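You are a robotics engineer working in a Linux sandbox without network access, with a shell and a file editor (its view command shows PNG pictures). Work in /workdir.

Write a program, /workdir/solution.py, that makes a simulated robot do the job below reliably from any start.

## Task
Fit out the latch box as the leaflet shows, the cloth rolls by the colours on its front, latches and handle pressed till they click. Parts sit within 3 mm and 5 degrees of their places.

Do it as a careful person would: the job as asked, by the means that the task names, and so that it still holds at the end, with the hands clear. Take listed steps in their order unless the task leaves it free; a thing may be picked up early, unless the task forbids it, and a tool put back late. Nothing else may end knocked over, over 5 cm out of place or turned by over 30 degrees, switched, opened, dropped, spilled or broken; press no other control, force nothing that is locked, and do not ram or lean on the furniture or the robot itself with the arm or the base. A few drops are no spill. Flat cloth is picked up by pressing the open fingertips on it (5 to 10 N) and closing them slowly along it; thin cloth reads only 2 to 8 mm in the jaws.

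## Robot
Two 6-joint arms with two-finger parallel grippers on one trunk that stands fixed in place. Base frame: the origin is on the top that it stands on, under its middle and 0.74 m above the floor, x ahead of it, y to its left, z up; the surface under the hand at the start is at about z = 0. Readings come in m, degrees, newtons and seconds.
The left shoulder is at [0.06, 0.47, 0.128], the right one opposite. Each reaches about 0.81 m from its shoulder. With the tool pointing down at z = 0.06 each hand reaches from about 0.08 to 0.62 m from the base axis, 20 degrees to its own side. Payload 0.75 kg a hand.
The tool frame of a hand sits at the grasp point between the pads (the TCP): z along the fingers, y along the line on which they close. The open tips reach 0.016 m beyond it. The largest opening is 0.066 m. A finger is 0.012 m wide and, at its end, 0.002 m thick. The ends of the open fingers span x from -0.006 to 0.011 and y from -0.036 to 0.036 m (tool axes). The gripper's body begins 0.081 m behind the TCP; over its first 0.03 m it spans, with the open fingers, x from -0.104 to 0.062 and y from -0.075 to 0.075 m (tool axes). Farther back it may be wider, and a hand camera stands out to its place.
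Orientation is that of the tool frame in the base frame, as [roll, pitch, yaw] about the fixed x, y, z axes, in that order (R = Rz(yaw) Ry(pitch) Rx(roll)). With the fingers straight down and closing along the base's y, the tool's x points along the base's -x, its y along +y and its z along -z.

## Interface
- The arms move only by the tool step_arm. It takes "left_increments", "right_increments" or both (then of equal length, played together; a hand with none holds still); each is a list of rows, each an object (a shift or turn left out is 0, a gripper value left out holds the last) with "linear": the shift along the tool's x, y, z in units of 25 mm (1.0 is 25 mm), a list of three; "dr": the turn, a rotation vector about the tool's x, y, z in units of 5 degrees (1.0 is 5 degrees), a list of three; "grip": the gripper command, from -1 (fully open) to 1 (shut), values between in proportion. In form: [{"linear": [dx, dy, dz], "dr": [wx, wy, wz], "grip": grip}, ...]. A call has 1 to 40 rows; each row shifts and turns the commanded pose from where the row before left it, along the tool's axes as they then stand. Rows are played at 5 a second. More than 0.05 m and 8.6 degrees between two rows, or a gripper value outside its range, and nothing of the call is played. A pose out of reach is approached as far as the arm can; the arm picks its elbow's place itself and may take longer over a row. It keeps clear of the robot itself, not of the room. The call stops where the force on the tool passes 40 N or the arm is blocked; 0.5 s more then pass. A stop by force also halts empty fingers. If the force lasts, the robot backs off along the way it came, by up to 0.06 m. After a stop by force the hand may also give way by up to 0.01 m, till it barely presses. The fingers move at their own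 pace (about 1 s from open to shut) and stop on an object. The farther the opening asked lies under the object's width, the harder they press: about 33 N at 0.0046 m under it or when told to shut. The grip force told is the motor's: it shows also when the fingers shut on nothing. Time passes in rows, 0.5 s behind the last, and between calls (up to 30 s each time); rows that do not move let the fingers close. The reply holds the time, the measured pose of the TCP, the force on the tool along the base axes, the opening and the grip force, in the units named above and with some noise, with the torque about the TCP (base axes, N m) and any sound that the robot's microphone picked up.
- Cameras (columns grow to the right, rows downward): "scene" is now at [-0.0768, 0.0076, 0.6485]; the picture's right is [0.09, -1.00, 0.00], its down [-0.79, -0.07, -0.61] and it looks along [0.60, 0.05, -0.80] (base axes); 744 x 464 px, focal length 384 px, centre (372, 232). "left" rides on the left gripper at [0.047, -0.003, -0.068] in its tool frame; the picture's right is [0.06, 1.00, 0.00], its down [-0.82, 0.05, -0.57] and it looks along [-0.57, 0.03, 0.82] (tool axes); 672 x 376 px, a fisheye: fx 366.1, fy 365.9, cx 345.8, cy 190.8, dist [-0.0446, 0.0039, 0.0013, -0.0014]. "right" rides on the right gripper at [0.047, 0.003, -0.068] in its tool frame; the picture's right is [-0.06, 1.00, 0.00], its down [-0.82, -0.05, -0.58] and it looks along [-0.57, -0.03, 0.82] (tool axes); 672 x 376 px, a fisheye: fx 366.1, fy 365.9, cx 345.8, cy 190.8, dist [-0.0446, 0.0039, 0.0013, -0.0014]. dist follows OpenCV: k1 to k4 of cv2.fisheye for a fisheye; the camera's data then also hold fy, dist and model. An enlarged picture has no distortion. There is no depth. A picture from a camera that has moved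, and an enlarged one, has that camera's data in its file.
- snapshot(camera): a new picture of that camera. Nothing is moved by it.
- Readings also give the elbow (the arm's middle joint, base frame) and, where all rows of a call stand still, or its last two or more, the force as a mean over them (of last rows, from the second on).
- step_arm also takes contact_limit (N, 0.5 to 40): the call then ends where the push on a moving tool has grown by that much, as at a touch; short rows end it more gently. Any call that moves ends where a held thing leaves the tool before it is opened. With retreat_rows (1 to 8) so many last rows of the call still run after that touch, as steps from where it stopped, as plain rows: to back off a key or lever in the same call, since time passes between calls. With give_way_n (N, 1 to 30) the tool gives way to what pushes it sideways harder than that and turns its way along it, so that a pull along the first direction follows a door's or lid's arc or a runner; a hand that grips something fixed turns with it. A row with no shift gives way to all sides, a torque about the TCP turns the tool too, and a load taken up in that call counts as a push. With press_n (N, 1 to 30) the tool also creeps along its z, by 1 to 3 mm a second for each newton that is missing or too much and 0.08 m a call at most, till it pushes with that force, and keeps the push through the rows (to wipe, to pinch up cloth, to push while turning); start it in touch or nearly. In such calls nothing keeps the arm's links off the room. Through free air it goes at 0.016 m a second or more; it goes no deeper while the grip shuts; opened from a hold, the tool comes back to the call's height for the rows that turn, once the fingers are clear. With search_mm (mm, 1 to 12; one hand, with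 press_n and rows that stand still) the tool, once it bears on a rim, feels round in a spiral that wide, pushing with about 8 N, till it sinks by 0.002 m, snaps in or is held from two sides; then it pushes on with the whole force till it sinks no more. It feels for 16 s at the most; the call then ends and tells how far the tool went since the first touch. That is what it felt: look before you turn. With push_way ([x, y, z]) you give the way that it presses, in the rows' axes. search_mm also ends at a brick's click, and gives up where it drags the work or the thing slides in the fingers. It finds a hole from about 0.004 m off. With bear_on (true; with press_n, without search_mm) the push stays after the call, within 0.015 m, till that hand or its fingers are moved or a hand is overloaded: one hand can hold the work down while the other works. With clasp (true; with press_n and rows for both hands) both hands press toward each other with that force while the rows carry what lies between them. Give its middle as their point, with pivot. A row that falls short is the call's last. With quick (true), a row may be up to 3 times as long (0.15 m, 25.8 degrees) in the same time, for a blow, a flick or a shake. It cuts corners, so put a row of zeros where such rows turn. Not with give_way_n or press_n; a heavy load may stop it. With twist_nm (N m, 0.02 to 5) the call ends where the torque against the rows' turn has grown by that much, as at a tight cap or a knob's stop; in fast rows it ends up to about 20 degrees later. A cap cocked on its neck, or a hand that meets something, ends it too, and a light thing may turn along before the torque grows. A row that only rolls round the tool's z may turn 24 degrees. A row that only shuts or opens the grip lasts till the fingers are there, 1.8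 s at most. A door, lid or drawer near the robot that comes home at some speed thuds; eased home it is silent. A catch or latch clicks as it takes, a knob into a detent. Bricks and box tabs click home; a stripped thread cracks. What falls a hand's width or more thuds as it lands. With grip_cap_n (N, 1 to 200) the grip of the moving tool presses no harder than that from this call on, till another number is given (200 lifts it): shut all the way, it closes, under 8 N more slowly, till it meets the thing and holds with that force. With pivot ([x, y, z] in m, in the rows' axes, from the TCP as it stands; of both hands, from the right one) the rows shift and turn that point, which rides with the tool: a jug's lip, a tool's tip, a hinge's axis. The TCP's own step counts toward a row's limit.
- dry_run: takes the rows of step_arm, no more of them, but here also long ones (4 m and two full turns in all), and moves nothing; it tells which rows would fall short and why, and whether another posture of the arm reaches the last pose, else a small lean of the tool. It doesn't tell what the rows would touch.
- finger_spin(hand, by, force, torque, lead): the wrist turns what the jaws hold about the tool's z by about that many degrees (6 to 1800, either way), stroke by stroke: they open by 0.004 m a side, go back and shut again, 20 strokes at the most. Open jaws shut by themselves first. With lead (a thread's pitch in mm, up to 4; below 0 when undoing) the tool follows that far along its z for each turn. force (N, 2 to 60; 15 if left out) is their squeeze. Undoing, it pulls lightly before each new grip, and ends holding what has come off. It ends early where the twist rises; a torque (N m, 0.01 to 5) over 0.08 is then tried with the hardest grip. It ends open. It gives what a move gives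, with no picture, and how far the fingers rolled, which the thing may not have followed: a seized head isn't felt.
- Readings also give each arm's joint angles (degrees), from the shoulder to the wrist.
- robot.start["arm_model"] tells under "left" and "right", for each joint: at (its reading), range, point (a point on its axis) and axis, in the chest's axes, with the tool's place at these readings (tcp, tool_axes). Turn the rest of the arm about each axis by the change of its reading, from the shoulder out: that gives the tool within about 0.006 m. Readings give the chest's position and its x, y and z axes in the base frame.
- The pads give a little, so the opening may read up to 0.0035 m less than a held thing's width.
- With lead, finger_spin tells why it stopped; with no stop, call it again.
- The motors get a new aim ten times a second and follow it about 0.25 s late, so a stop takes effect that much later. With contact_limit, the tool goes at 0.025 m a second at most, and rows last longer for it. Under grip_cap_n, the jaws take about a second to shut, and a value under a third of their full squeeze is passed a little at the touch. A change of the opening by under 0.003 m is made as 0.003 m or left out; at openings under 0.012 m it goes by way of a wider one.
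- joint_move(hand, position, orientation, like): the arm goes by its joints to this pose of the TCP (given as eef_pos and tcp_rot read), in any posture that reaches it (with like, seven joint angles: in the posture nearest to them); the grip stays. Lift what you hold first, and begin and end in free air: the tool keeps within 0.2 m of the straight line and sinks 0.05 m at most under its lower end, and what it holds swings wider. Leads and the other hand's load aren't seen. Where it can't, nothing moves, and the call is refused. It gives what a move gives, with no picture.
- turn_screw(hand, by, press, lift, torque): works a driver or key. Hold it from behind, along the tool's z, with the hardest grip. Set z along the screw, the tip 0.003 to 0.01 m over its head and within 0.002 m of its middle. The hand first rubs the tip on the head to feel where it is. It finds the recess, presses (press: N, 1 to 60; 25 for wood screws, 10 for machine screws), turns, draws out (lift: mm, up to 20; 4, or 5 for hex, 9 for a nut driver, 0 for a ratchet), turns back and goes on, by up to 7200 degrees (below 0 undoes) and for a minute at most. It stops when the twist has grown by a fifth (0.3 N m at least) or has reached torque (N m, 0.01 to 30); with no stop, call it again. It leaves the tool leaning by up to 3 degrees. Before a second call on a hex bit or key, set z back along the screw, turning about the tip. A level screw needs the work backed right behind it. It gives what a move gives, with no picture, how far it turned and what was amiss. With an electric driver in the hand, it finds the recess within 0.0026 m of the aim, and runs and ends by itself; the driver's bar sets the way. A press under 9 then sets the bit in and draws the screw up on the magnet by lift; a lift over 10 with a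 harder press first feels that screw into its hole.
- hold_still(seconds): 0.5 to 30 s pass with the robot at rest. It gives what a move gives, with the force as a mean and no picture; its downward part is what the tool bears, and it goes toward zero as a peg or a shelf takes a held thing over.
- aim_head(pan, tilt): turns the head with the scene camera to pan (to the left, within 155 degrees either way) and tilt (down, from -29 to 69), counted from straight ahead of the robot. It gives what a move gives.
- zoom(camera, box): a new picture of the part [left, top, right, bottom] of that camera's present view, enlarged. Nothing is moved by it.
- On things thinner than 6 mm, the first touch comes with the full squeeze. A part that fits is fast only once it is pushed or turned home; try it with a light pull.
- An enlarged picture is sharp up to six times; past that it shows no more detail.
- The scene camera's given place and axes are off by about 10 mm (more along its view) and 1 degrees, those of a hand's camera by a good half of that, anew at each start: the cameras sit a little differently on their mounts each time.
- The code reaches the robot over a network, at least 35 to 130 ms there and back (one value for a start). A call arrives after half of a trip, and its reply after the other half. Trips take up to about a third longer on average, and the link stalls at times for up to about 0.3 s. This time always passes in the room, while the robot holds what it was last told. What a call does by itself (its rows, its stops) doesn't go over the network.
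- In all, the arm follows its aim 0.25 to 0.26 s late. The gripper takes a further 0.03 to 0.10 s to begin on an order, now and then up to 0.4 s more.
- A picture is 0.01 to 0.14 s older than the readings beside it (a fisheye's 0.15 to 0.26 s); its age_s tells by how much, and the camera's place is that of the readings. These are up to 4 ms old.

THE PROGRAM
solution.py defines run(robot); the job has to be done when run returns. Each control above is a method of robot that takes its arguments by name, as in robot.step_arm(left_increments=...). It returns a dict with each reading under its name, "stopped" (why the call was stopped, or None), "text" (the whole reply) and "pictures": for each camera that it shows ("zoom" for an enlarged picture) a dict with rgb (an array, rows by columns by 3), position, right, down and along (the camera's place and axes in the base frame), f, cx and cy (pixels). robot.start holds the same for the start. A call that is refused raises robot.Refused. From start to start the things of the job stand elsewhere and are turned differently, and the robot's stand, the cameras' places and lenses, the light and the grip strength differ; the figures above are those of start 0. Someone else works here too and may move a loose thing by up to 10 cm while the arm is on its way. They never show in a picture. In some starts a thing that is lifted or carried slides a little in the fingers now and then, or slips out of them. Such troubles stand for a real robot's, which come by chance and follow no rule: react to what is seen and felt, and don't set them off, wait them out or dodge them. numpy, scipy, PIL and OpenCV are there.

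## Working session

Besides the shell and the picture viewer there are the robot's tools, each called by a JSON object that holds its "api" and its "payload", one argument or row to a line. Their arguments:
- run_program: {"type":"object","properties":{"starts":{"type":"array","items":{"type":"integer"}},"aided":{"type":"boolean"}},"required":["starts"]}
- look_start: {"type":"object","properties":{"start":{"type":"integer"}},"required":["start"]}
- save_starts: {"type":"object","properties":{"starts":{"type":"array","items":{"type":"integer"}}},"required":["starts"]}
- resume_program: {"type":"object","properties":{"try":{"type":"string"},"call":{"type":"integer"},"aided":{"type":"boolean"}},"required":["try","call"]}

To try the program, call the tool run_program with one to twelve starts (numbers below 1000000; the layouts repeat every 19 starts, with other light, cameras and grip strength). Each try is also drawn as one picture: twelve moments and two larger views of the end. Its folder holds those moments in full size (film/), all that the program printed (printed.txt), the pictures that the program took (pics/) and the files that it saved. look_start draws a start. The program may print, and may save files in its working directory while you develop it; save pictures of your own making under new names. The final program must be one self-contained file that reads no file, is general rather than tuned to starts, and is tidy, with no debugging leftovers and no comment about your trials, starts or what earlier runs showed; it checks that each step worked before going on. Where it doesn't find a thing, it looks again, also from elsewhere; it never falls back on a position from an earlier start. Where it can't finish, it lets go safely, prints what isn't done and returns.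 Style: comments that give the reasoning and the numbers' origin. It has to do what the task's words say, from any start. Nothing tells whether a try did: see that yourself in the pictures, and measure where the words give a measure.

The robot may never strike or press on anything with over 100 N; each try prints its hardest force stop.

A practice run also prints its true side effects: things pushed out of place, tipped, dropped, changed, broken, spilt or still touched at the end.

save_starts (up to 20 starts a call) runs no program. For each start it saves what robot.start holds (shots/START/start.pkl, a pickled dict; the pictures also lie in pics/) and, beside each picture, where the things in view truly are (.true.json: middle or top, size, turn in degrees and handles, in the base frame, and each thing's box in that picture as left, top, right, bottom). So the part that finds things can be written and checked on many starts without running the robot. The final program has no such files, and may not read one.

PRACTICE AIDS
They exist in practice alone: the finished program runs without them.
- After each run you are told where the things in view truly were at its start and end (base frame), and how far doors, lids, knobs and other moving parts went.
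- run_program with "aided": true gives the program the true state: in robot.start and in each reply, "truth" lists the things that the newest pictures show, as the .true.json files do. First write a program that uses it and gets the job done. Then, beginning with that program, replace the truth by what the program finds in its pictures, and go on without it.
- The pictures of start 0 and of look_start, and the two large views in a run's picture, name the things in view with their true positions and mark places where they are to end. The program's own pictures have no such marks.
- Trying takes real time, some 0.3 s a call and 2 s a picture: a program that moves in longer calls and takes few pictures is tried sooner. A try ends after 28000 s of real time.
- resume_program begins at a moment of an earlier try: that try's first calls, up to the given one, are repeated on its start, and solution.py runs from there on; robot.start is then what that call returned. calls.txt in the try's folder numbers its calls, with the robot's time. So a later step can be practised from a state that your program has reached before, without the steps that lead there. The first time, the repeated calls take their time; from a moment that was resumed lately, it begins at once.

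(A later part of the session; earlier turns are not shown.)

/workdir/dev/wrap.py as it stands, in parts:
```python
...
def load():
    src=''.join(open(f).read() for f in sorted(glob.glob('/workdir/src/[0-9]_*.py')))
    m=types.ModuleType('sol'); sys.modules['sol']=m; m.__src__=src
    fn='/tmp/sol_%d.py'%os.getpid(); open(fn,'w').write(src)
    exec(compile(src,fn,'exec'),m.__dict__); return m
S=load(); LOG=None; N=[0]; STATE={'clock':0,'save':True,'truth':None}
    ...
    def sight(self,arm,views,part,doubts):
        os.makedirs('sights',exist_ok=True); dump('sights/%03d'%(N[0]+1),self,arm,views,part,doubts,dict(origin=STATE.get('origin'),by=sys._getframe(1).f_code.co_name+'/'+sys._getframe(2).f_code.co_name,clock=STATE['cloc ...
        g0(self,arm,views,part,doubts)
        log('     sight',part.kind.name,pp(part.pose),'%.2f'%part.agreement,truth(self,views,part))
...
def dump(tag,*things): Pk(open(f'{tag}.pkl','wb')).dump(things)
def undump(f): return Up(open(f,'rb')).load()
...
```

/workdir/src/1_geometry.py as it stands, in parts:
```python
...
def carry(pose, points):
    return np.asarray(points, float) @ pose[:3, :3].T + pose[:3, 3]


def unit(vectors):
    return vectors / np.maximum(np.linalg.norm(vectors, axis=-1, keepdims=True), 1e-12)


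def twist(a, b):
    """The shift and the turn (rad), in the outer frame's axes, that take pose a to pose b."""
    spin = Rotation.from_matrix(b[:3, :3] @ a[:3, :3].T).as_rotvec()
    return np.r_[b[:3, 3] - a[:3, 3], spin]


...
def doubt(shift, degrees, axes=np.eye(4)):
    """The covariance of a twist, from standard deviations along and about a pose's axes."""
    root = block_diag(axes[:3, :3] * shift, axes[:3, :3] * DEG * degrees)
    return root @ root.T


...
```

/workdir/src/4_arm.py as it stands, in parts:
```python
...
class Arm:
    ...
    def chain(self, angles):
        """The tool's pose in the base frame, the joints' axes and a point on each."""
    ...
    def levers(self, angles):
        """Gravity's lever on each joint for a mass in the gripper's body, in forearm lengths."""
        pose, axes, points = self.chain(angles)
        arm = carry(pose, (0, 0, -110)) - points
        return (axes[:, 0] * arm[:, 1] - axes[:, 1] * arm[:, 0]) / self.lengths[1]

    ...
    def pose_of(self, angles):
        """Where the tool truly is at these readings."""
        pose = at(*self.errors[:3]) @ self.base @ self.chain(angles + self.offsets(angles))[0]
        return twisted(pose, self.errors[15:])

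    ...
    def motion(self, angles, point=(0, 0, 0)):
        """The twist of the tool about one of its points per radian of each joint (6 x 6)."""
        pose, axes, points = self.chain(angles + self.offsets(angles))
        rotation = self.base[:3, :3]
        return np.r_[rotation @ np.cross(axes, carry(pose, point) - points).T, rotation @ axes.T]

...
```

View /tmp/m.jpg

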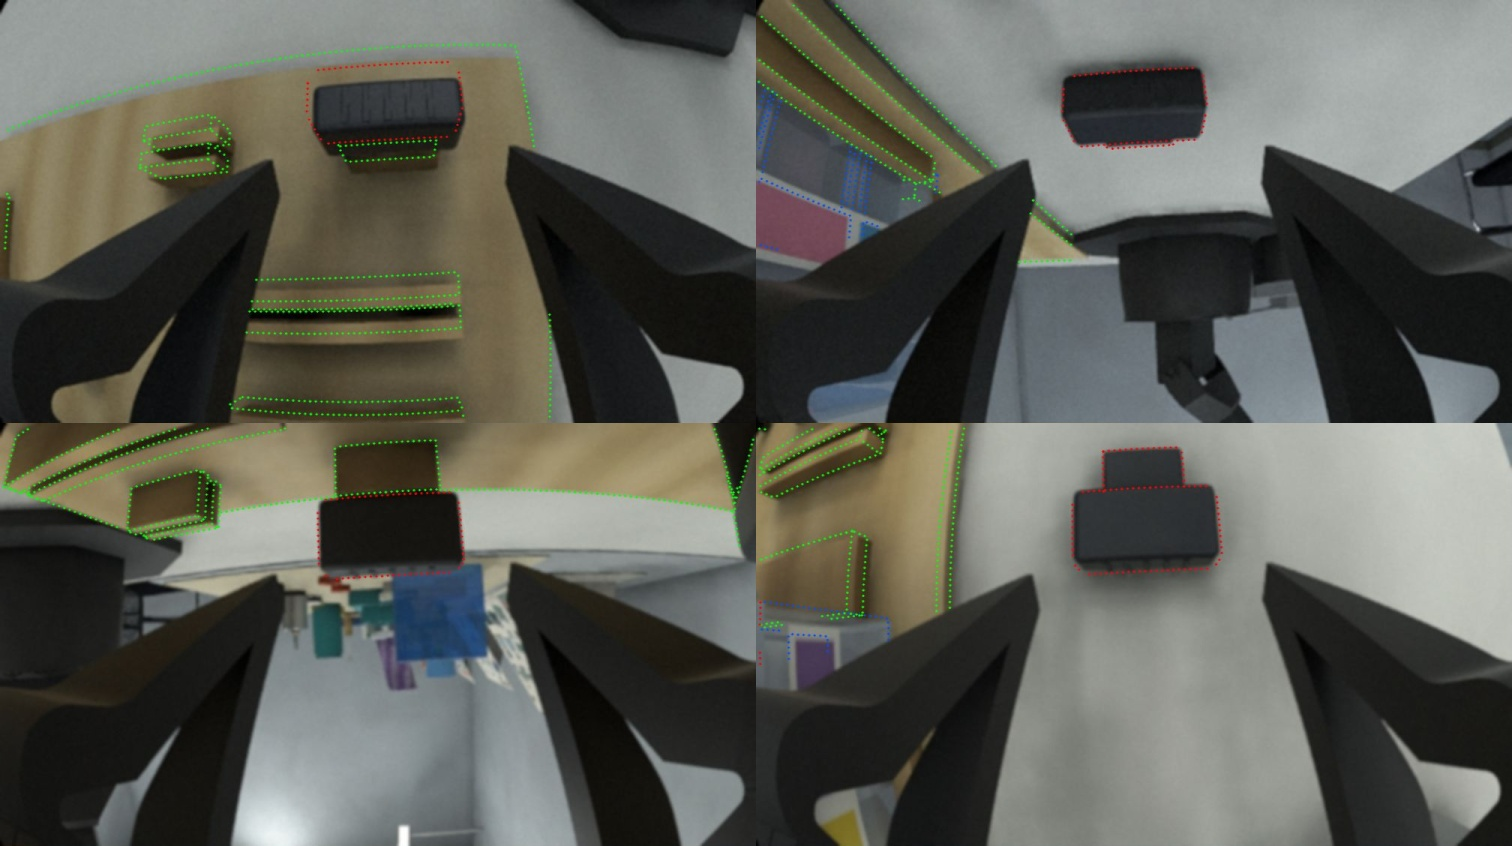

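```bash
cd /workdir; ls runs/019_start*/sights | wc -l; du -sh runs/019_start23/sights; cat > /tmp/t9.py <<'E'
import sys; sys.path.insert(0,'/workdir/dev')
from wrap import *
import copy
out=[]
files=sorted(glob.glob('/workdir/runs/019_start*/sights/*.pkl'))[int(sys.argv[1])::6]
for f in files:
    row=[]
    for w in (0,2.5,6):
        sc,arm,views,part,doubts,meta=undump(f)
        cap={}
        class F(S.Fit):
            def __init__(s,v,b):
                p0=b[0].pose; d0=b[0].doubt
                if w: b[0].doubt=b[0].doubt+S.doubt(w,w*.25)
                t=time.process_time(); F0.__init__(s,v,b)
                W={id(x):0 for x in b}
                for _,x,_,_,wt in s.marks: W[id(x)]+=wt.sum()
                tot=sum(W.values()); e=S.twist(p0,b[0].pose)
                cap.update(m=sum(W[id(x)]*x.match for x in b)/tot,e=e,t=time.process_time()-t,maha=np.sqrt(e@np.linalg.solve(d0,e)),sd=np.sqrt(np.diag(d0)),pm=part.agreement)
        F0=S.Fit; S.Fit=F
        try: sc.sight(arm,views,part,doubts[:1])
        finally: S.Fit=F0
        row.append(cap)
    out.append((f,part.kind.name,meta['by'],row))
pickle.dump(out,open(f'/tmp/t9_{sys.argv[1]}.pkl','wb'))
E
time (python /tmp/t9.py 0 & python /tmp/t9.py 3; wait)
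cat > /tmp/t9b.py <<'E'
import pickle,numpy as np
np.set_printoptions(precision=2,suppress=True,linewidth=200)
R=pickle.load(open('/tmp/t9_0.pkl','rb'))+pickle.load(open('/tmp/t9_3.pkl','rb'))
for s in ('23','25','31','33'):
    r=[x for x in R if 'start'+s in x[0]]; M=np.array([[c['m'] for c in x[3]] for x in r]); b=M.max(1)
    mh=[x[3][int(np.argmax([c['m'] for c in x[3]]))]['maha'] for x in r]
    print(s,len(r),'best pct',np.percentile(b,[0,10,50,90]),'short of best by>.03:',(M<b[:,None]-.03).sum(0),'>.08',(M<b[:,None]-.08).sum(0),'maha',np.percentile(mh,[10,50,90,100]),'t',np.mean([[c['t'] for c in x[3]] for x in r],0))
for f,k,by,r in R:
    m=np.array([c['m'] for c in r])
    if m.max()-m[0]>.03 or m.max()<.66: print(f[-17:-4].replace('/sights',''),k[:6],by[4:8],m,r[int(m.argmax())]['e'][:3]-r[0]['e'][:3],r[0]['sd'][:3])
E
python /tmp/t9b.py
```

```text
721
76M	runs/019_start23/sights
23 61 best pct [0.64 0.71 0.81 0.88] short of best by>.03: [8 3 1] >.08 [1 0 0] maha [ 0.9   2.01  5.16 15.76] t [0.39 0.67 0.89]
25 48 best pct [0.64 0.74 0.81 0.86] short of best by>.03: [13  1  2] >.08 [4 0 0] maha [ 1.18  2.23  6.35 15.5 ] t [0.4  0.68 0.91]
31 66 best pct [0.54 0.75 0.8  0.85] short of best by>.03: [13  3  1] >.08 [6 2 0] maha [ 1.14  1.86  5.95 38.01] t [0.35 0.6  0.82]
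33 63 best pct [0.56 0.7  0.76 0.87] short of best by>.03: [4 0 2] >.08 [1 0 0] maha [ 0.97  1.83  3.68 12.2 ] t [0.37 0.6  0.81]
23/109 cloth  held [0.74 0.81 0.8 ] [ 1.49 -0.16 -1.1 ] [0.43 0.43 0.44]
23/166 lid held [0.73 0.73 0.77] [ 0.34  0.18 -0.08] [0.61 0.61 0.61]
23/184 latch rest [0.87 0.87 0.91] [ 0.76 -0.49 -0.08] [0.49 0.54 0.52]
23/190 latch held [0.61 0.63 0.64] [-0.07  0.04 -0.03] [0.53 0.53 0.53]
25/024 long d held [0.78 0.85 0.85] [ 0.62 -0.93  0.52] [0.22 0.23 0.22]
25/046 short  rest [0.58 0.65 0.65] [ 0.21  0.02 -0.02] [0.52 0.56 0.54]
25/084 short  rest [0.58 0.64 0.64] [ 0.96 -1.52 -0.65] [0.62 0.63 0.62]
25/118 cloth  rest [0.71 0.82 0.81] [-1.38 -2.62 -3.27] [0.72 0.7  0.69]
25/208 cloth  held [0.7  0.79 0.79] [ 1.39 -1.17 -3.21] [0.37 0.35 0.44]
25/256 cloth  rest [0.91 0.96 0.95] [ 0.1  -0.47 -0.1 ] [0.52 0.51 0.53]
25/354 cloth  rest [0.7  0.73 0.74] [ 0.06  0.06 -0.32] [0.52 0.52 0.52]
31/112 cloth  held [0.74 0.82 0.82] [ 2.27 -0.16 -0.74] [0.61 0.62 0.61]
31/134 cloth  held [0.77 0.83 0.83] [ 1.15  0.09 -1.5 ] [0.35 0.33 0.38]
31/156 cloth  held [0.77 0.83 0.82] [ 3.08 -0.04 -0.9 ] [0.11 0.08 0.14]
31/164 cloth  held [0.76 0.83 0.83] [ 1.09  0.15 -1.6 ] [0.61 0.61 0.61]
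31/215 latch rest [0.48 0.8  0.8 ] [ 1.02 -2.69  2.65] [0.66 0.78 0.73]
31/229 latch held [0.5  0.61 0.73] [-1.42  5.8   4.42] [0.65 0.66 0.67]
31/235 latch held [0.66 0.71 0.76] [-0.21 -1.71  4.41] [0.42 0.44 0.44]
31/265 latch rest [0.72 0.77 0.8 ] [-0.15  0.15 -0.79] [0.61 0.71 0.67]
33/100 cloth  rest [0.74 0.76 0.77] [-0.02  0.15 -0.4 ] [0.53 0.52 0.52]
33/185 latch rest [0.78 0.81 0.81] [ 0.08  0.21 -0.12] [0.75 0.76 0.78]
23/106 cloth  held [0.72 0.78 0.78] [ 0.31 -0.23 -0.45] [0.62 0.63 0.62]
23/156 cloth  rest [0.64 0.69 0.67] [ 0.03  0.05 -0.11] [0.51 0.51 0.51]
23/181 latch held [0.69 0.74 0.82] [ 0.15 -1.1   3.02] [0.39 0.41 0.42]
23/187 latch held [0.62 0.66 0.62] [-0.05 -0.06 -0.01] [0.39 0.39 0.38]
23/193 latch rest [0.64 0.64 0.65] [-0.05  1.79  0.73] [0.47 0.48 0.47]
23/269 latch rest [0.63 0.69 0.69] [ 2.41 -2.15  1.11] [0.65 0.63 0.64]
25/027 short  rest [0.69 0.88 0.88] [-0.3  -0.64 -3.49] [0.7  0.8  0.74]
25/069 short  rest [0.6  0.66 0.62] [ 0.6  -2.73 -0.92] [0.63 0.64 0.63]
25/205 cloth  rest [0.77 0.81 0.81] [ 0.11  0.04 -1.79] [0.64 0.64 0.63]
25/211 cloth  rest [0.71 0.81 0.81] [ 0.32  0.07 -3.14] [0.47 0.47 0.48]
25/279 cloth  rest [0.69 0.73 0.69] [ 0.14  0.01 -0.17] [0.52 0.52 0.52]
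25/385 cloth  rest [0.57 0.61 0.64] [ 0.54 -0.05  0.28] [0.55 0.55 0.55]
31/123 cloth  held [0.74 0.8  0.8 ] [ 1.19  0.05 -1.71] [0.36 0.35 0.38]
31/137 cloth  rest [0.76 0.8  0.8 ] [ 1.81 -0.41 -1.25] [0.47 0.47 0.48]
31/167 cloth  held [0.76 0.81 0.8 ] [ 0.87 -0.06 -1.34] [0.3  0.29 0.33]
31/198 lid rest [0.54 0.53 0.48] [0. 0. 0.] [0.62 0.62 0.62]
31/224 latch rest [0.5 0.8 0.8] [ 1.32 -3.18  3.98] [0.63 0.65 0.66]
31/232 latch held [0.72 0.75 0.84] [-0.9  -1.57  4.94] [0.4  0.42 0.43]
31/268 latch held [0.64 0.65 0.65] [ 0.03 -0.1  -0.05] [0.39 0.41 0.39]
33/121 cloth  rest [0.83 0.87 0.89] [-0.06  0.09 -0.3 ] [0.52 0.49 0.5 ]
33/190 latch held [0.51 0.86 0.87] [ 0.83 -3.12 -0.13] [0.63 0.69 0.65]
33/198 latch held [0.65 0.66 0.65] [-0.11 -0.05  0.62] [0.44 0.44 0.47]
33/210 handle held [0.56 0.55 0.55] [0. 0. 0.] [0.49 0.53 0.5 ]
real	4m1.210s
user	7m37.531s
sys	0m1.396s
```

```bash
cd /workdir; cat > /tmp/t10.py <<'E'
import sys; sys.path.insert(0,'/workdir/dev')
from wrap import *
out=[]
files=sorted(glob.glob('/workdir/runs/019_start*/sights/*.pkl'))[int(sys.argv[1])::2]
for f in files:
    sc,arm,views,part,doubts,meta=undump(f); cap={}
    class F(S.Fit):
        def __init__(s,v,b):
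            b[0].doubt=b[0].doubt+S.doubt(4,1.0); F0.__init__(s,v,b)
            W={id(x):0 for x in b}
            for _,x,_,_,wt in s.marks: W[id(x)]+=wt.sum()
            cap.update(m=sum(W[id(x)]*x.match for x in b)/sum(W.values()),pose=b[0].pose,cov=b[0].doubt)
    F0=S.Fit; S.Fit=F
    rec=dict(f=f,arm=arm.name,angles=arm.angles,load=arm.load.kind.name if arm.load else None,by=meta['by'],clock=meta['clock'],pred=arm.pose,F=arm.link.readings[arm.name+'_force'])
    try: sc.sight(arm,views,part,doubts[:1])
    finally: S.Fit=F0
    out.append({**rec,**cap})
pickle.dump(out,open(f'/tmp/t10_{sys.argv[1]}.pkl','wb'))
E
time (python /tmp/t10.py 0 & python /tmp/t10.py 1; wait)
```

```text
real	5m6.417s
user	9m37.828s
sys	0m1.495s
```

```bash
cd /workdir; cat > /tmp/t11.py <<'E'
import sys; sys.path.insert(0,'/workdir/dev')
from wrap import *
R=sorted(pickle.load(open('/tmp/t10_0.pkl','rb'))+pickle.load(open('/tmp/t10_1.pkl','rb')),key=lambda r:r['f'])
def feats(arm,r,terms):
    a=r['angles']; J=arm.motion(a); L=arm.levers(a); P=arm.pose_of(a); cols=[np.eye(6,3),J,J*L]; sd=[[10,10,3],[2.2*S.DEG]*6,[.8*S.DEG]*6]
    if 'tilt' in terms:
        v=P[:3,3]-S.carry(arm.base,arm.shoulder); cols.append(np.r_[np.cross(np.eye(3),v).T,np.eye(3)][:,:2]); sd.append([.3*S.DEG]*2)
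    if 'tool' in terms: cols.append(S.block_diag(P[:3,:3],P[:3,:3])); sd.append([1]*3+[.5*S.DEG]*3)
    if 'sign' in terms: cols.append(J*np.tanh(L/.03)); sd.append([.3*S.DEG]*6)
    if 'gain' in terms: cols.append(J*(a-np.array([0,.4,1.5,0,1.2,0]))); sd.append([.01]*6)
    if 'sin' in terms: cols+= [J*np.sin(a),J*np.cos(a)]; sd.append([.3*S.DEG]*12)
    if 'sin2' in terms: cols+= [J*np.sin(2*a),J*np.cos(2*a)]; sd.append([.3*S.DEG]*12)
    if 'len' in terms:
        _,ax,pts=arm.chain(a); u=S.unit(np.array([pts[2]-pts[1],pts[4]-pts[2]]))@arm.base[:3,:3].T; cols.append(np.r_[u.T,np.zeros((3,2))]); sd.append([2,2])
    if 'lev2' in terms:
        _,ax,pts=arm.chain(a)
        for pt in (pts[2],pts[4]):
            d=pt-pts; cols.append(J*(ax[:,0]*d[:,1]-ax[:,1]*d[:,0])/arm.lengths[1]*[0,1,1,0,0,0]); sd.append([.8*S.DEG]*6)
    return np.hstack(cols)*np.concatenate(sd)
sets=[(),('tool',),('sign',),('gain',),('sin',),('len',),('tilt',),('lev2',),('tool','sin'),('tool','gain'),('tool','sin','sin2'),('tool','sign','gain','sin','len','tilt','lev2')]
tab={}
for s in ('23','25','31','33'):
  for name in ('left','right'):
    rs=[r for r in R if 'start'+s in r['f'] and r['arm']==name and r['m']>.72 and np.sqrt(np.diag(r['cov']))[:3].max()<.5 and r['clock']<1850]
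    arm=[a for a in undump(rs[-1]['f'])[0].arms if a.name==name][0]; arm.errors[15:]=0
    y=np.array([S.twist(arm.pose_of(r['angles']),r['pose']) for r in rs]); w=np.array([1/.5]*3+[1/(.15*S.DEG)]*3)
    pos=np.array([r['pose'][:3,3] for r in rs]); grp=np.cumsum(np.r_[0,np.linalg.norm(np.diff(pos,axis=0),axis=1)>110])
    for t in sets:
        A=np.array([feats(arm,r,t) for r in rs]); res=np.zeros_like(y)
        for g in set(grp):
            k=grp!=g; X=(A[k]*w[:,None]).reshape(-1,A.shape[2]); x=np.linalg.solve(X.T@X+3*np.eye(X.shape[1]),X.T@(y[k]*w).ravel()); res[~k]=y[~k]-A[~k]@x
        tab.setdefault(t,[]).append((np.sqrt((res[:,:3]**2).mean()),np.degrees(np.sqrt((res[:,3:]**2).mean()))))
for t,v in tab.items(): v=np.array(v); print(v[:,0],v[:,1],t)
E
python /tmp/t11.py
```

```text
[0.76 0.79 0.52 0.51 0.67 1.23 0.58 0.61] [0.19 0.14 0.18 0.14 0.15 0.27 0.19 0.2 ] ()
[0.65 0.5  0.44 0.49 0.3  0.7  0.46 0.53] [0.18 0.13 0.13 0.12 0.12 0.2  0.16 0.16] ('tool',)
[0.76 0.79 0.53 0.53 0.67 1.42 0.59 0.63] [0.19 0.15 0.19 0.15 0.15 0.33 0.2  0.2 ] ('sign',)
[0.74 0.79 0.49 0.56 0.67 1.22 0.55 0.61] [0.19 0.14 0.18 0.15 0.15 0.28 0.19 0.21] ('gain',)
[0.75 0.8  0.49 0.55 0.67 1.29 0.54 0.59] [0.19 0.14 0.18 0.14 0.14 0.28 0.19 0.2 ] ('sin',)
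[0.75 0.79 0.52 0.52 0.67 1.24 0.56 0.63] [0.19 0.14 0.17 0.14 0.14 0.28 0.19 0.2 ] ('len',)
[0.56 0.63 0.48 0.52 0.67 1.1  0.58 0.52] [0.15 0.13 0.15 0.14 0.15 0.23 0.18 0.16] ('tilt',)
[0.75 0.77 0.48 0.51 0.67 1.18 0.54 0.59] [0.19 0.14 0.17 0.14 0.15 0.26 0.19 0.2 ] ('lev2',)
[0.64 0.5  0.43 0.53 0.31 0.7  0.45 0.48] [0.18 0.14 0.13 0.12 0.12 0.2  0.16 0.16] ('tool', 'sin')
[0.64 0.5  0.43 0.54 0.3  0.67 0.45 0.49] [0.18 0.14 0.13 0.12 0.11 0.21 0.16 0.15] ('tool', 'gain')
[0.64 0.52 0.43 0.57 0.31 0.78 0.47 0.46] [0.18 0.14 0.13 0.12 0.12 0.22 0.16 0.15] ('tool', 'sin', 'sin2')
[0.33 0.25 0.45 0.56 0.3  0.63 0.45 0.4 ] [0.14 0.1  0.13 0.13 0.11 0.18 0.15 0.15] ('tool', 'sign', 'gain', 'sin', 'len', 'tilt', 'lev2')
```

```bash
cd /workdir; ls; wc -l src/*.py dev/*.py; cat solution.py; cat src/1_geometry.py src/2_kit.py
```

```text
dev
pics
runs
shots
solution.py
src
start0
tools
   244 src/1_geometry.py
   218 src/2_kit.py
   267 src/3_vision.py
   374 src/4_arm.py
   321 src/5_eyes.py
   159 src/6_plan.py
   314 src/7_job.py
    41 dev/ba.py
    60 dev/ba2.py
    39 dev/base.py
    52 dev/fba.py
    22 dev/kin.py
    72 dev/kit.py
    18 dev/loc2.py
    14 dev/off.py
   162 dev/vis.py
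   151 dev/wrap.py
  2528 total
import sys; sys.path.insert(0,'/workdir/dev')
from wrap import *
def run(robot): full(robot)
"""Fits out the latch box: dividers, cloth rolls, lid, latches and handle.

The parts have about a millimetre of play, and the arms' readings are off by ten times that.
So everything is measured by laying edge models of the kit over the pictures: the cameras'
mounts, the arms' joint errors, each part where it stands, and each part again in the fingers
just above its place.

Lengths are in mm. A pose is a 4 x 4 matrix in the kit's frame: its origin is on the table under
the box's middle, x points away from the robot, y along the box to the left, z up.
"""
import itertools
from dataclasses import dataclass, field, fields, replace

import cv2
import numpy as np
from scipy.linalg import block_diag
from scipy.spatial import ConvexHull
from scipy.spatial.transform import Rotation

DEG = np.pi / 180


class Setback(Exception):
    """A step went wrong in a way that a new look and a new try may mend."""


class Stuck(Exception):
    """The job cannot go on."""


# ------------------------------------------------------------------------------------- geometry

def frame(rotation=np.eye(3), position=(0, 0, 0)):
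    pose = np.eye(4)
    pose[:3, :3], pose[:3, 3] = rotation, position
    return pose


def turn(vector):
    return cv2.Rodrigues(np.array(vector, float))[0]


def at(x=0, y=0, z=0, yaw=0, pitch=0, roll=0):
    """A pose from a position and angles in degrees about the fixed x, y and z axes."""
    return frame(turn([0, 0, yaw * DEG]) @ turn([0, pitch * DEG, 0]) @ turn([roll * DEG, 0, 0]),
                 (x, y, z))


def inverse(pose):
    return frame(pose[:3, :3].T, -pose[:3, :3].T @ pose[:3, 3])


def carry(pose, points):
    return np.asarray(points, float) @ pose[:3, :3].T + pose[:3, 3]


def unit(vectors):
    return vectors / np.maximum(np.linalg.norm(vectors, axis=-1, keepdims=True), 1e-12)


def twist(a, b):
    """The shift and the turn (rad), in the outer frame's axes, that take pose a to pose b."""
    spin = Rotation.from_matrix(b[:3, :3] @ a[:3, :3].T).as_rotvec()
    return np.r_[b[:3, 3] - a[:3, 3], spin]


def twisted(pose, by):
    return frame(turn(by[3:]) @ pose[:3, :3], pose[:3, 3] + by[:3])


def slid(a, b, share=1.0):
    """Pose a, moved on a level floor by a share of the way to pose b."""
    return twisted(a, twist(a, b) * [1, 1, 0, 0, 0, 1] * share)


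def apart(a, b):
    """The distance (mm) and the angle (degrees) between two poses."""
    by = twist(a, b)
    return np.linalg.norm(by[:3]), np.linalg.norm(by[3:]) / DEG


def doubt(shift, degrees, axes=np.eye(4)):
    """The covariance of a twist, from standard deviations along and about a pose's axes."""
    root = block_diag(axes[:3, :3] * shift, axes[:3, :3] * DEG * degrees)
    return root @ root.T


# --------------------------------------------------------------------------------------- shapes

FACES = 22  # every solid is stored with this many planes, so that they stack in one array


def _empty(*size, kind=float):
    return field(default_factory=lambda: np.zeros((0, *size), kind))


@dataclass
class Shape:
    """Edges to find in pictures, and convex solids that hide them and must not be hit."""
    edges: np.ndarray = _empty(4, 3)       # both ends, and the normals of the two faces that meet
    smooth: np.ndarray = _empty(kind=bool)  # such an edge shows only as part of the outline
    weight: np.ndarray = _empty()
    planes: np.ndarray = _empty(FACES, 4)
    corners: np.ndarray = _empty(8, 3)     # of each solid's bounding box
    opaque: np.ndarray = _empty(kind=bool)
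    skin: np.ndarray = _empty(3)           # surface points, for shapes that the robot moves

    def __add__(self, other):
        return join([self, other])

    def placed(self, pose):
        edges = self.edges @ pose[:3, :3].T
        edges[:, :2] += pose[:3, 3]
        return replace(self, edges=edges, planes=self.planes @ inverse(pose),
                       corners=carry(pose, self.corners), skin=carry(pose, self.skin))

    def lines(self, keep=slice(None)):
        return Shape(self.edges[keep], self.smooth[keep], self.weight[keep])

    def solids(self):
        return Shape(planes=self.planes, corners=self.corners, opaque=self.opaque, skin=self.skin)

    def clear(self):
        """Clear plastic hides nothing, and its edges are faint and come in close pairs."""
        return replace(self, weight=self.weight * 0.4, opaque=self.opaque & False)

    def paired(self):
        return self + self.placed(at(yaw=180))


def join(shapes):
    shapes = [Shape(), *shapes]
    return Shape(*[np.concatenate([getattr(s, f.name) for s in shapes]) for f in fields(Shape)])


def lines(edges, smooth=False):
    """Long edges are cut into pieces of 12 mm, each either in a picture or out of it."""
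    edges = np.array(edges, float)
    count = np.ceil(np.linalg.norm(edges[:, 1] - edges[:, 0], axis=1) / 12).astype(int)
    pieces = np.repeat(edges, count, 0)
    step = (pieces[:, 1] - pieces[:, 0]) / np.repeat(count, count)[:, None]
    pieces[:, 0] += step * np.concatenate([np.arange(n) for n in count])[:, None]
    pieces[:, 1] = pieces[:, 0] + step
    return Shape(pieces, np.repeat(np.broadcast_to(smooth, len(edges)), count), np.ones(len(pieces)))


def solid(points, grain=None):
    """The convex hull of the points, with surface points `grain` apart if that is given."""
    points = np.array(points, float)
    hull = ConvexHull(points)
    planes = np.unique(hull.equations.round(5), axis=0)
    planes = np.pad(planes, ((0, FACES - len(planes)), (0, 0)), mode="edge")
    corners = np.array(list(itertools.product(*zip(points.min(0), points.max(0)))))
    skin = np.zeros((0, 3))
    if grain:
        for triangle in points[hull.simplices]:
            n = int(np.ptp(triangle, axis=0).max() * 1.5 / grain) + 1
            mix = np.array([(i, j, n - i - j) for i in range(n + 1) for j in range(n + 1 - i)])
            skin = np.r_[skin, mix @ triangle / n]
        first = np.unique(np.floor(skin / grain), axis=0, return_index=True)[1]
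        skin = np.r_[points[hull.vertices], skin[first]]
    return Shape(planes=planes[None], corners=corners[None], opaque=np.ones(1, bool), skin=skin)


def cuboid(x0, x1, y0, y1, z0, z1, grain=None):
    return solid(list(itertools.product((x0, x1), (y0, y1), (z0, z1))), grain)


def prism(outline, axis, low, high, smooth=False, hole=False):
    """The edges of an outline drawn out along an axis; of a hole, those of its mouth at `high`.

    The outline's coordinates are those of the two axes that follow `axis` in cyclic order.
    """
    a = np.array(outline, float)
    if cv2.contourArea(a.astype(np.float32), oriented=True) < 0:
        a = a[::-1]
    b = np.roll(a, -1, 0)

    def lift(flat, height):
        return np.roll(np.c_[np.full(len(flat), float(height)), flat], axis, 1)

    side, up = lift(unit((b - a)[:, ::-1] * [1, -1]), 0), lift(0 * a, 1)
    if hole:
        return lines(np.stack([lift(a, high), lift(b, high), -side, up], 1))
    return (lines(np.stack([lift(a, high), lift(b, high), side, up], 1))
            + lines(np.stack([lift(a, low), lift(b, low), side, -up], 1))
            + lines(np.stack([lift(a, low), lift(a, high), side, np.roll(side, 1, 0)], 1), smooth))


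def oblong(a0, a1, b0, b1, radius=0):
    corners = np.array([(a1 - radius, b1 - radius), (a0 + radius, b1 - radius),
                        (a0 + radius, b0 + radius), (a1 - radius, b0 + radius)], float)
    if not radius:
        return corners
    angles = (np.arange(4)[:, None] * 90 + [0, 30, 60, 90]) * DEG
    return (corners[:, None] + radius * np.stack([np.cos(angles), np.sin(angles)], 2)).reshape(-1, 2)


def circle(x, y, radius, sides=32):
    angles = np.arange(sides) * 2 * np.pi / sides
    return np.c_[x + radius * np.cos(angles), y + radius * np.sin(angles)]


def block(x0, x1, y0, y1, z0, z1, grain=None):
    return prism(oblong(x0, x1, y0, y1), 2, z0, z1) + cuboid(x0, x1, y0, y1, z0, z1, grain)


def rounded_block(x0, x1, y0, y1, z0, z1, radius, grain):
    spans = [(x0, x1), (y0, y1), (z0, z1)]
    sides = join(prism(oblong(*spans[(k + 1) % 3], *spans[(k + 2) % 3], radius), k,
                       spans[k][0] + radius, spans[k][1] - radius, smooth=True) for k in range(3))
    inset = 0.3 * radius  # the rounding takes this much off a corner
    return sides.lines(sides.smooth) + cuboid(*(np.array(spans) + [inset, -inset]).ravel(), grain)


def cylinder(x, y, radius, z0, z1, grain=None):
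    body = solid([(*p, z) for p in circle(x, y, radius, 16) for z in (z0, z1)], grain)
    return prism(circle(x, y, radius), 2, z0, z1, smooth=True) + body


def lathe(profile):
    """The outline edges of a smooth body that is turned about z from (radius, height) points."""
    def ring(radius, height, steps):
        return carry(at(z=height, yaw=steps * 360 / 32), np.c_[circle(0, 0, radius), np.zeros(32)])

    normals = np.r_[[(0, -1)], unit(np.diff(profile, axis=0)[:, ::-1] * [1, -1]), [(0, 1)]]
    rings = [np.stack([ring(*point, 0), ring(*point, 1), ring(*below, 0.5), ring(*above, 0.5)], 1)
             for point, below, above in zip(profile, normals, normals[1:])]
    sides = [np.stack([ring(*low, 0), ring(*high, 0), ring(*normal, -0.5), ring(*normal, 0.5)], 1)
             for low, high, normal in zip(profile, profile[1:], normals[1:]) if abs(normal[1]) < 0.1]
    return lines(np.concatenate(rings + sides), smooth=True)


def clearance(points, shape, enough=15.0):
    """The least distance from the points to the shape's solids, below 0 where they are inside."""
    low, high = shape.corners.min(1) - enough, shape.corners.max(1) + enough
    least = enough
    for k in np.flatnonzero((low < points.max(0)).all(1) & (high > points.min(0)).all(1)):
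        near = points[((points > low[k]) & (points < high[k])).all(1)]
        if len(near):
            least = min(least, (near @ shape.planes[k, :, :3].T + shape.planes[k, :, 3]).max(1).min())
    return least


# -------------------------------------------------------------------------------------- the kit
# Its dimensions were measured by triangulation in close pictures. A part's frame has its origin
# under the part's middle and the kit's axes when the part is fitted.

BOARD_TOP, BOX_FLOOR, DIVIDER_TOP, BOX_RIM = 10.0, 14.0, 76.0, 82.0
HALF_WIDTH, HALF_LENGTH, WALL = 52.4, 129.0, 2.6
SLOTS = (-76.5, -25.5, 25.5, 76.5)             # y of the short dividers
COLUMNS = (-102.0, -51.0, 0.0, 51.0, 102.0)    # y of the cells, and of the colours on the front
ROWS = (25.6, -25.6)                           # x of the cells
LATCH_Y, SOCKET_Y = 143.1, 45.0
LID_SEAT, LID_TAB, LID_TOP, SOCKET_TOP = 9.3, 12.7, 35.9, 49.8  # heights in the lid's frame
BLADE, PIN, ROLL_HEIGHT = 16.2, 11.5, 88.0     # a latch's blade, the handle's pins, a roll
LID_Z, LATCH_Z, HANDLE_Z = 74.0, 70.5, 113.0   # their heights when they are home


def tab(z0, z1):
    return (block(-23.5, 23.5, HALF_LENGTH, 155.6, z0, z1)
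            + prism(oblong(-13.6, 13.6, 140.4, 145.8), 2, z0, z1, hole=True))


def walls(z0, z1):
    w, l = HALF_WIDTH, HALF_LENGTH
    return (prism(oblong(-w, w, -l, l), 2, z0, z1)
            + (cuboid(w - WALL, w, -l, l, z0, z1) + cuboid(-w, w, l - WALL, l, z0, z1)).paired()).clear()


def box_shape():
    w, l = HALF_WIDTH - WALL, HALF_LENGTH - WALL
    rib = [(2.1, BOX_FLOOR), (5.3, BOX_FLOOR), (5.3, 72), (4.7, 72), (2.1, 65)]
    half = tab(68.2, 81.6)
    for sign in (-1, 1):
        outline = np.array(rib) * [sign, 1]
        half += prism(outline[:, ::-1], 1, 120.1, l) + cuboid(sign * 2.1, sign * 5.3, 120.1, l, BOX_FLOOR, 65)
        for y in SLOTS:
            half += prism(outline + [y, 0], 0, 47, w)
            half += cuboid(47, w, y + sign * 2.1, y + sign * 5.3, BOX_FLOOR, 65)
    patches = join(prism(oblong(0.982 * y - 21.4, 0.982 * y + 21.4, 43, 59.7), 0, 0, HALF_WIDTH + 0.1,
                         hole=True).placed(at(yaw=180)) for y in COLUMNS)
    strip = cuboid(-HALF_WIDTH, 0.8 - HALF_WIDTH, -127, 127, 41, 61.7)
    inner_rim = prism(oblong(-w, w, -l, l), 2, BOX_FLOOR, BOX_RIM, hole=True).clear()
    return walls(BOARD_TOP, BOX_RIM) + inner_rim + half.paired() + patches + strip


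SHORT_STANDS = [at(0, -205 - 45 * k, BOARD_TOP) for k in range(4)]
LONG_STAND = at(215, -305, BOARD_TOP)
LATCH_STANDS = [at(x, -400, BOARD_TOP + 1.4) for x in (-20, 60)]
HANDLE_STAND = at(125, -270, BOARD_TOP)
LID_STAND = at(174.5, 0, BOARD_TOP)


def board_shape():
    stops = block(53.8, 63, -110, 110, BOARD_TOP, 19.8) + block(-40, 40, 130, 160, BOARD_TOP, 19.8)
    ring = cylinder(0, SOCKET_Y, 10.9, 0, 12) + prism(circle(0, SOCKET_Y, 4.5), 2, 0, 12, hole=True)
    return join([block(-75, 255, -440, 440, 0, BOARD_TOP), stops.paired(),
                 ring.paired().placed(HANDLE_STAND),
                 block(1.7, 8.8, -90, 90, 0, 15.6).paired().placed(LONG_STAND),
                 *(block(-40, 40, 1.7, 8.8, 0, 15.6).paired().placed(p) for p in SHORT_STANDS),
                 *(block(-16, 16, 2.7, 8.7, -1.4, 16).paired().placed(p) for p in LATCH_STANDS)])


BOX, BOARD = box_shape(), board_shape()
TABLE = cuboid(-600, 600, -900, 900, -50, 0)
# The leaflet stands just behind the board and leans back by 20 degrees; this wedge holds it
# wherever along the board's middle it is put.
LEAFLET = solid([(x, y, z) for y in (-330, 270) for x, z in ((260, 0), (360, 310), (500, 310), (500, 0))])


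def long_divider_shape():
    outline = [(-124.4, 62), (-124.4, 4), (-120.4, 0), (120.4, 0), (124.4, 4), (124.4, 62)]
    for y in SLOTS[::-1]:
        notch = [(4.6, 62), (2.1, 57.1), (2.1, 31.8)]
        outline += [(y + a, z) for a, z in notch] + [(y - a, z) for a, z in notch[::-1]]
    return prism(outline, 0, -1.5, 1.5) + cuboid(-1.5, 1.5, -124.4, 124.4, 0, 62, grain=6)


def short_divider_shape():
    half = [(2.1, 31), (2.1, 5), (4.6, 0), (44.8, 0), (48.8, 4), (48.8, 62)]
    outline = [(z, x) for x, z in half] + [(z, -x) for x, z in half[::-1]]
    plate = prism(outline, 1, -1.5, 1.5)
    # Both cameras see it edge-on, where only its corners tell how it lies in its own plane.
    plate.weight[plate.edges[:, 0, 1] != plate.edges[:, 1, 1]] = 5
    return plate + cuboid(-48.8, 48.8, -1.5, 1.5, 0, 62, grain=6)


def roll_shape():
    """A cylinder with a paper band round its middle and ends that are rounded off by 2.8 mm."""
    end = [(19.4, 0.1), (20.7, 0.8), (21.5, 2.4)]
    band = prism(circle(0, 0, 21.5), 2, 34, 54, smooth=True)
    band.edges[:, 3] = band.edges[:, 2]  # its rims show on the side that faces the camera
    return (lathe(end + [(radius, ROLL_HEIGHT - z) for radius, z in end[::-1]]) + band.lines(~band.smooth)
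            + cylinder(0, 0, 21.1, 1, 87, grain=7).solids())


def lid_shape():
    socket = (cylinder(0, SOCKET_Y, 10.9, LID_TOP, SOCKET_TOP)
              + prism(circle(0, SOCKET_Y, 4.3), 2, 0, SOCKET_TOP, hole=True))
    half = tab(LID_SEAT, LID_TAB) + socket + block(53, 55.5, -129.2, 129.2, 0, 10.3)
    body = cuboid(-55, 55, -131, 131, 0, LID_TOP, grain=10).clear()
    tabs = cuboid(-23.5, 23.5, HALF_LENGTH, 155.6, LID_SEAT, LID_TAB, grain=8).paired()
    return (walls(LID_SEAT, LID_TOP).lines() + half.paired() + body + tabs
            + block(-11.9, 11.9, -34.6, 34.6, LID_TOP, 48.8))


def latch_shape():
    return rounded_block(-21.9, 21.9, -8, 8, BLADE, 40, 2.2, 5) + block(-12.7, 12.7, -2, 2, 0, BLADE, 4)


def handle_shape():
    leg = cylinder(0, SOCKET_Y, 7.8, PIN, 36.1, grain=5) + cylinder(0, SOCKET_Y, 3.6, 0, PIN, grain=4)
    return rounded_block(-7.7, 7.7, -53.6, 53.6, 36.1, 48.5, 2.5, 5) + leg.paired()


WOOD, LIGHT, DARK = 5, 6, 7  # paints; 0 to 4 are the colours on the box's front


@dataclass(eq=False)
class Kind:
    name: str
    shape: Shape
    spots: list    # points that show the part's paint from any side, the first of them from all
    rests: list    # the poses in which it can lie on a level floor, upright first
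    stands: list   # its poses in its stands on the board
    havens: list   # other poses in which it may be put down on its way
    grips: list    # each a frame (closing along y, hand towards z), the pads' way back, and the width
    entry: float   # how far over its place it first meets its guides
    play: float    # how far off sideways the guides still take it in
    round: bool = False
    snaps: bool = False
    clarity: float = 1.0  # the share of its edges that pictures show, against an opaque part's

    @property
    def middle(self):
        return self.shape.corners.reshape(-1, 3).max(0) * [0, 0, 0.5]

    def twins(self):
        """The turns that leave the part looking the same."""
        if self.round:
            return [at(yaw=a) @ end for a in range(0, 360, 15) for end in (at(), at(z=ROLL_HEIGHT, pitch=180))]
        return [at(), at(yaw=180)]

    def propped(self):
        """Poses in which it may lie with one side on the floor and the other on something low."""
        poses = [at(roll=roll, pitch=pitch) @ self.rests[-1] for roll, pitch in ((30, 0), (-30, 0), (0, 25), (0, -25))]
        return [at(z=-carry(pose, self.shape.skin)[:, 2].min()) @ pose for pose in poses]

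    def apart(self, a, b):
        """The distance and the angle between two poses of the part, taken at its middle."""
        middle = at(*self.middle)
        if self.round:
            return apart(a @ middle, b @ middle)[0], np.arccos(min(abs(a[:3, 2] @ b[:3, 2]), 1)) / DEG
        return min(apart(a @ twin @ middle, b @ middle)[::-1] for twin in self.twins())[::-1]


def grid(xs, ys, zs):
    return list(itertools.product(xs, ys, zs))


def floor_at(x, y):
    return BOARD_TOP if -75 < x < 255 and abs(y) < 440 else 0


def laid_out(rest, yaws):
    """Poses on the open floor in front of the box and behind it, and beside it on the left."""
    spots = grid((-145, 140), (-150, -90, -30, 30, 90), [0]) + grid((20, 140), (230, 320), [0])
    return [at(x, y, floor_at(x, y), yaw) @ rest for x, y, _ in spots for yaw in yaws]


ROLL_LYING, LATCH_LYING, HANDLE_LYING = at(-44, 0, 21.5, pitch=90), at(0, 28, 8, roll=90), at(-42, 0, 7.7, pitch=90)

LONG = Kind("long divider", long_divider_shape(), spots=grid([0], (0, -115, -51, 51, 115), (52, 42, 58)),
            rests=[at(), at(-31, 0, 1.5, pitch=90)], stands=[LONG_STAND], havens=[],
            grips=[(at(0, 0, 50, yaw=90), 0, 3)], entry=68, play=1.2)
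# A short divider is held beside the long one, with its near end in the hand camera's view.
SHORT = Kind("short divider", short_divider_shape(), spots=grid((12, -12, -42, 42), [0], (52, 42, 58)),
             rests=[at(), at(0, 31, 1.5, roll=90)], stands=SHORT_STANDS, havens=[at(0, y, BOX_FLOOR) for y in SLOTS],
             grips=[(at(-24, 0, 51), 0, 3)], entry=68, play=1.2)
ROLL = Kind("cloth roll", roll_shape(), spots=[(0, 0, 84), *((*p, 86) for p in circle(0, 0, 16, 8)), (0, 0, 72)],
            rests=[at(), ROLL_LYING], stands=[], havens=laid_out(at(), [0]),
            grips=[(at(0, 0, 80), 0, 43)], entry=68, play=2, round=True)
LID = Kind("lid", lid_shape(), spots=grid((0, -8, 8), (0, -28, 28), [48]) + grid((-18, 18), (-150, 150), [12]),
           rests=[at()], stands=[], havens=laid_out(at(), [0]),
           grips=[(at(0, 0, 47.5, yaw=90), 0, 23.8)], entry=28.5, play=0.8, clarity=0.68)
# Beside the lid, only the ends of a latch's head are free for the fingers. Where something stands
# too near those, the latch is first moved by its faces or, lying, by its top and its tip.
LATCH = Kind("latch", latch_shape(), spots=grid((0, -17, 17), [0], (28, 21, 36)),
             rests=[at(), LATCH_LYING], stands=LATCH_STANDS, havens=laid_out(LATCH_LYING, range(0, 360, 30)),
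             grips=[(at(0, 0, 28, yaw=90), 4.5, 43.8), (at(0, 0, 28), 4.5, 16),
                    *((at(0, 0, 20, roll=90) @ at(yaw=a), 1, 40) for a in (0, 180))],
             entry=BLADE, play=0.8, snaps=True)
# A handle that lies on its side can only be taken by the top and the underside of its bar.
HANDLE = Kind("handle", handle_shape(), spots=grid([0], (0, -25, 25, -48, 48), [43]) + grid([0], (-45, 45), [24]),
              rests=[at(), HANDLE_LYING], stands=[HANDLE_STAND], havens=laid_out(HANDLE_LYING, range(0, 360, 45)),
              grips=[(at(0, 0, 42.3, yaw=90), 2.7, 15.4),
                     *((at(0, 0, 42.3, yaw=-90, roll=90) @ at(yaw=a), 3, 12.4) for a in (0, 180))],
              entry=PIN, play=0.8, snaps=True)


@dataclass(eq=False)
class Place:
    name: str
    kind: Kind
    paint: int
    pose: np.ndarray  # in the box's frame
    part: "Part" = None


def leaflet_steps():
    """The places, step by step. The short dividers go in from the far end, as seen from their stands."""
    return [[Place("the long divider", LONG, LIGHT, at(z=BOX_FLOOR))],
            *([Place(f"short divider {k + 1}", SHORT, LIGHT, at(0, y, BOX_FLOOR))] for k, y in enumerate(SLOTS[::-1])),
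            [Place(f"the {row} roll of column {5 - paint}", ROLL, paint, at(x, y, BOX_FLOOR))
             for paint, y in enumerate(COLUMNS) for row, x in zip(("back", "front"), ROWS)],
            [Place("the lid", LID, LIGHT, at(z=LID_Z))],
            [Place(f"the {side} latch", LATCH, DARK, at(0, y, LATCH_Z))
             for side, y in (("right", -LATCH_Y), ("left", LATCH_Y))],
            [Place("the handle", HANDLE, DARK, at(z=HANDLE_Z))]]
```

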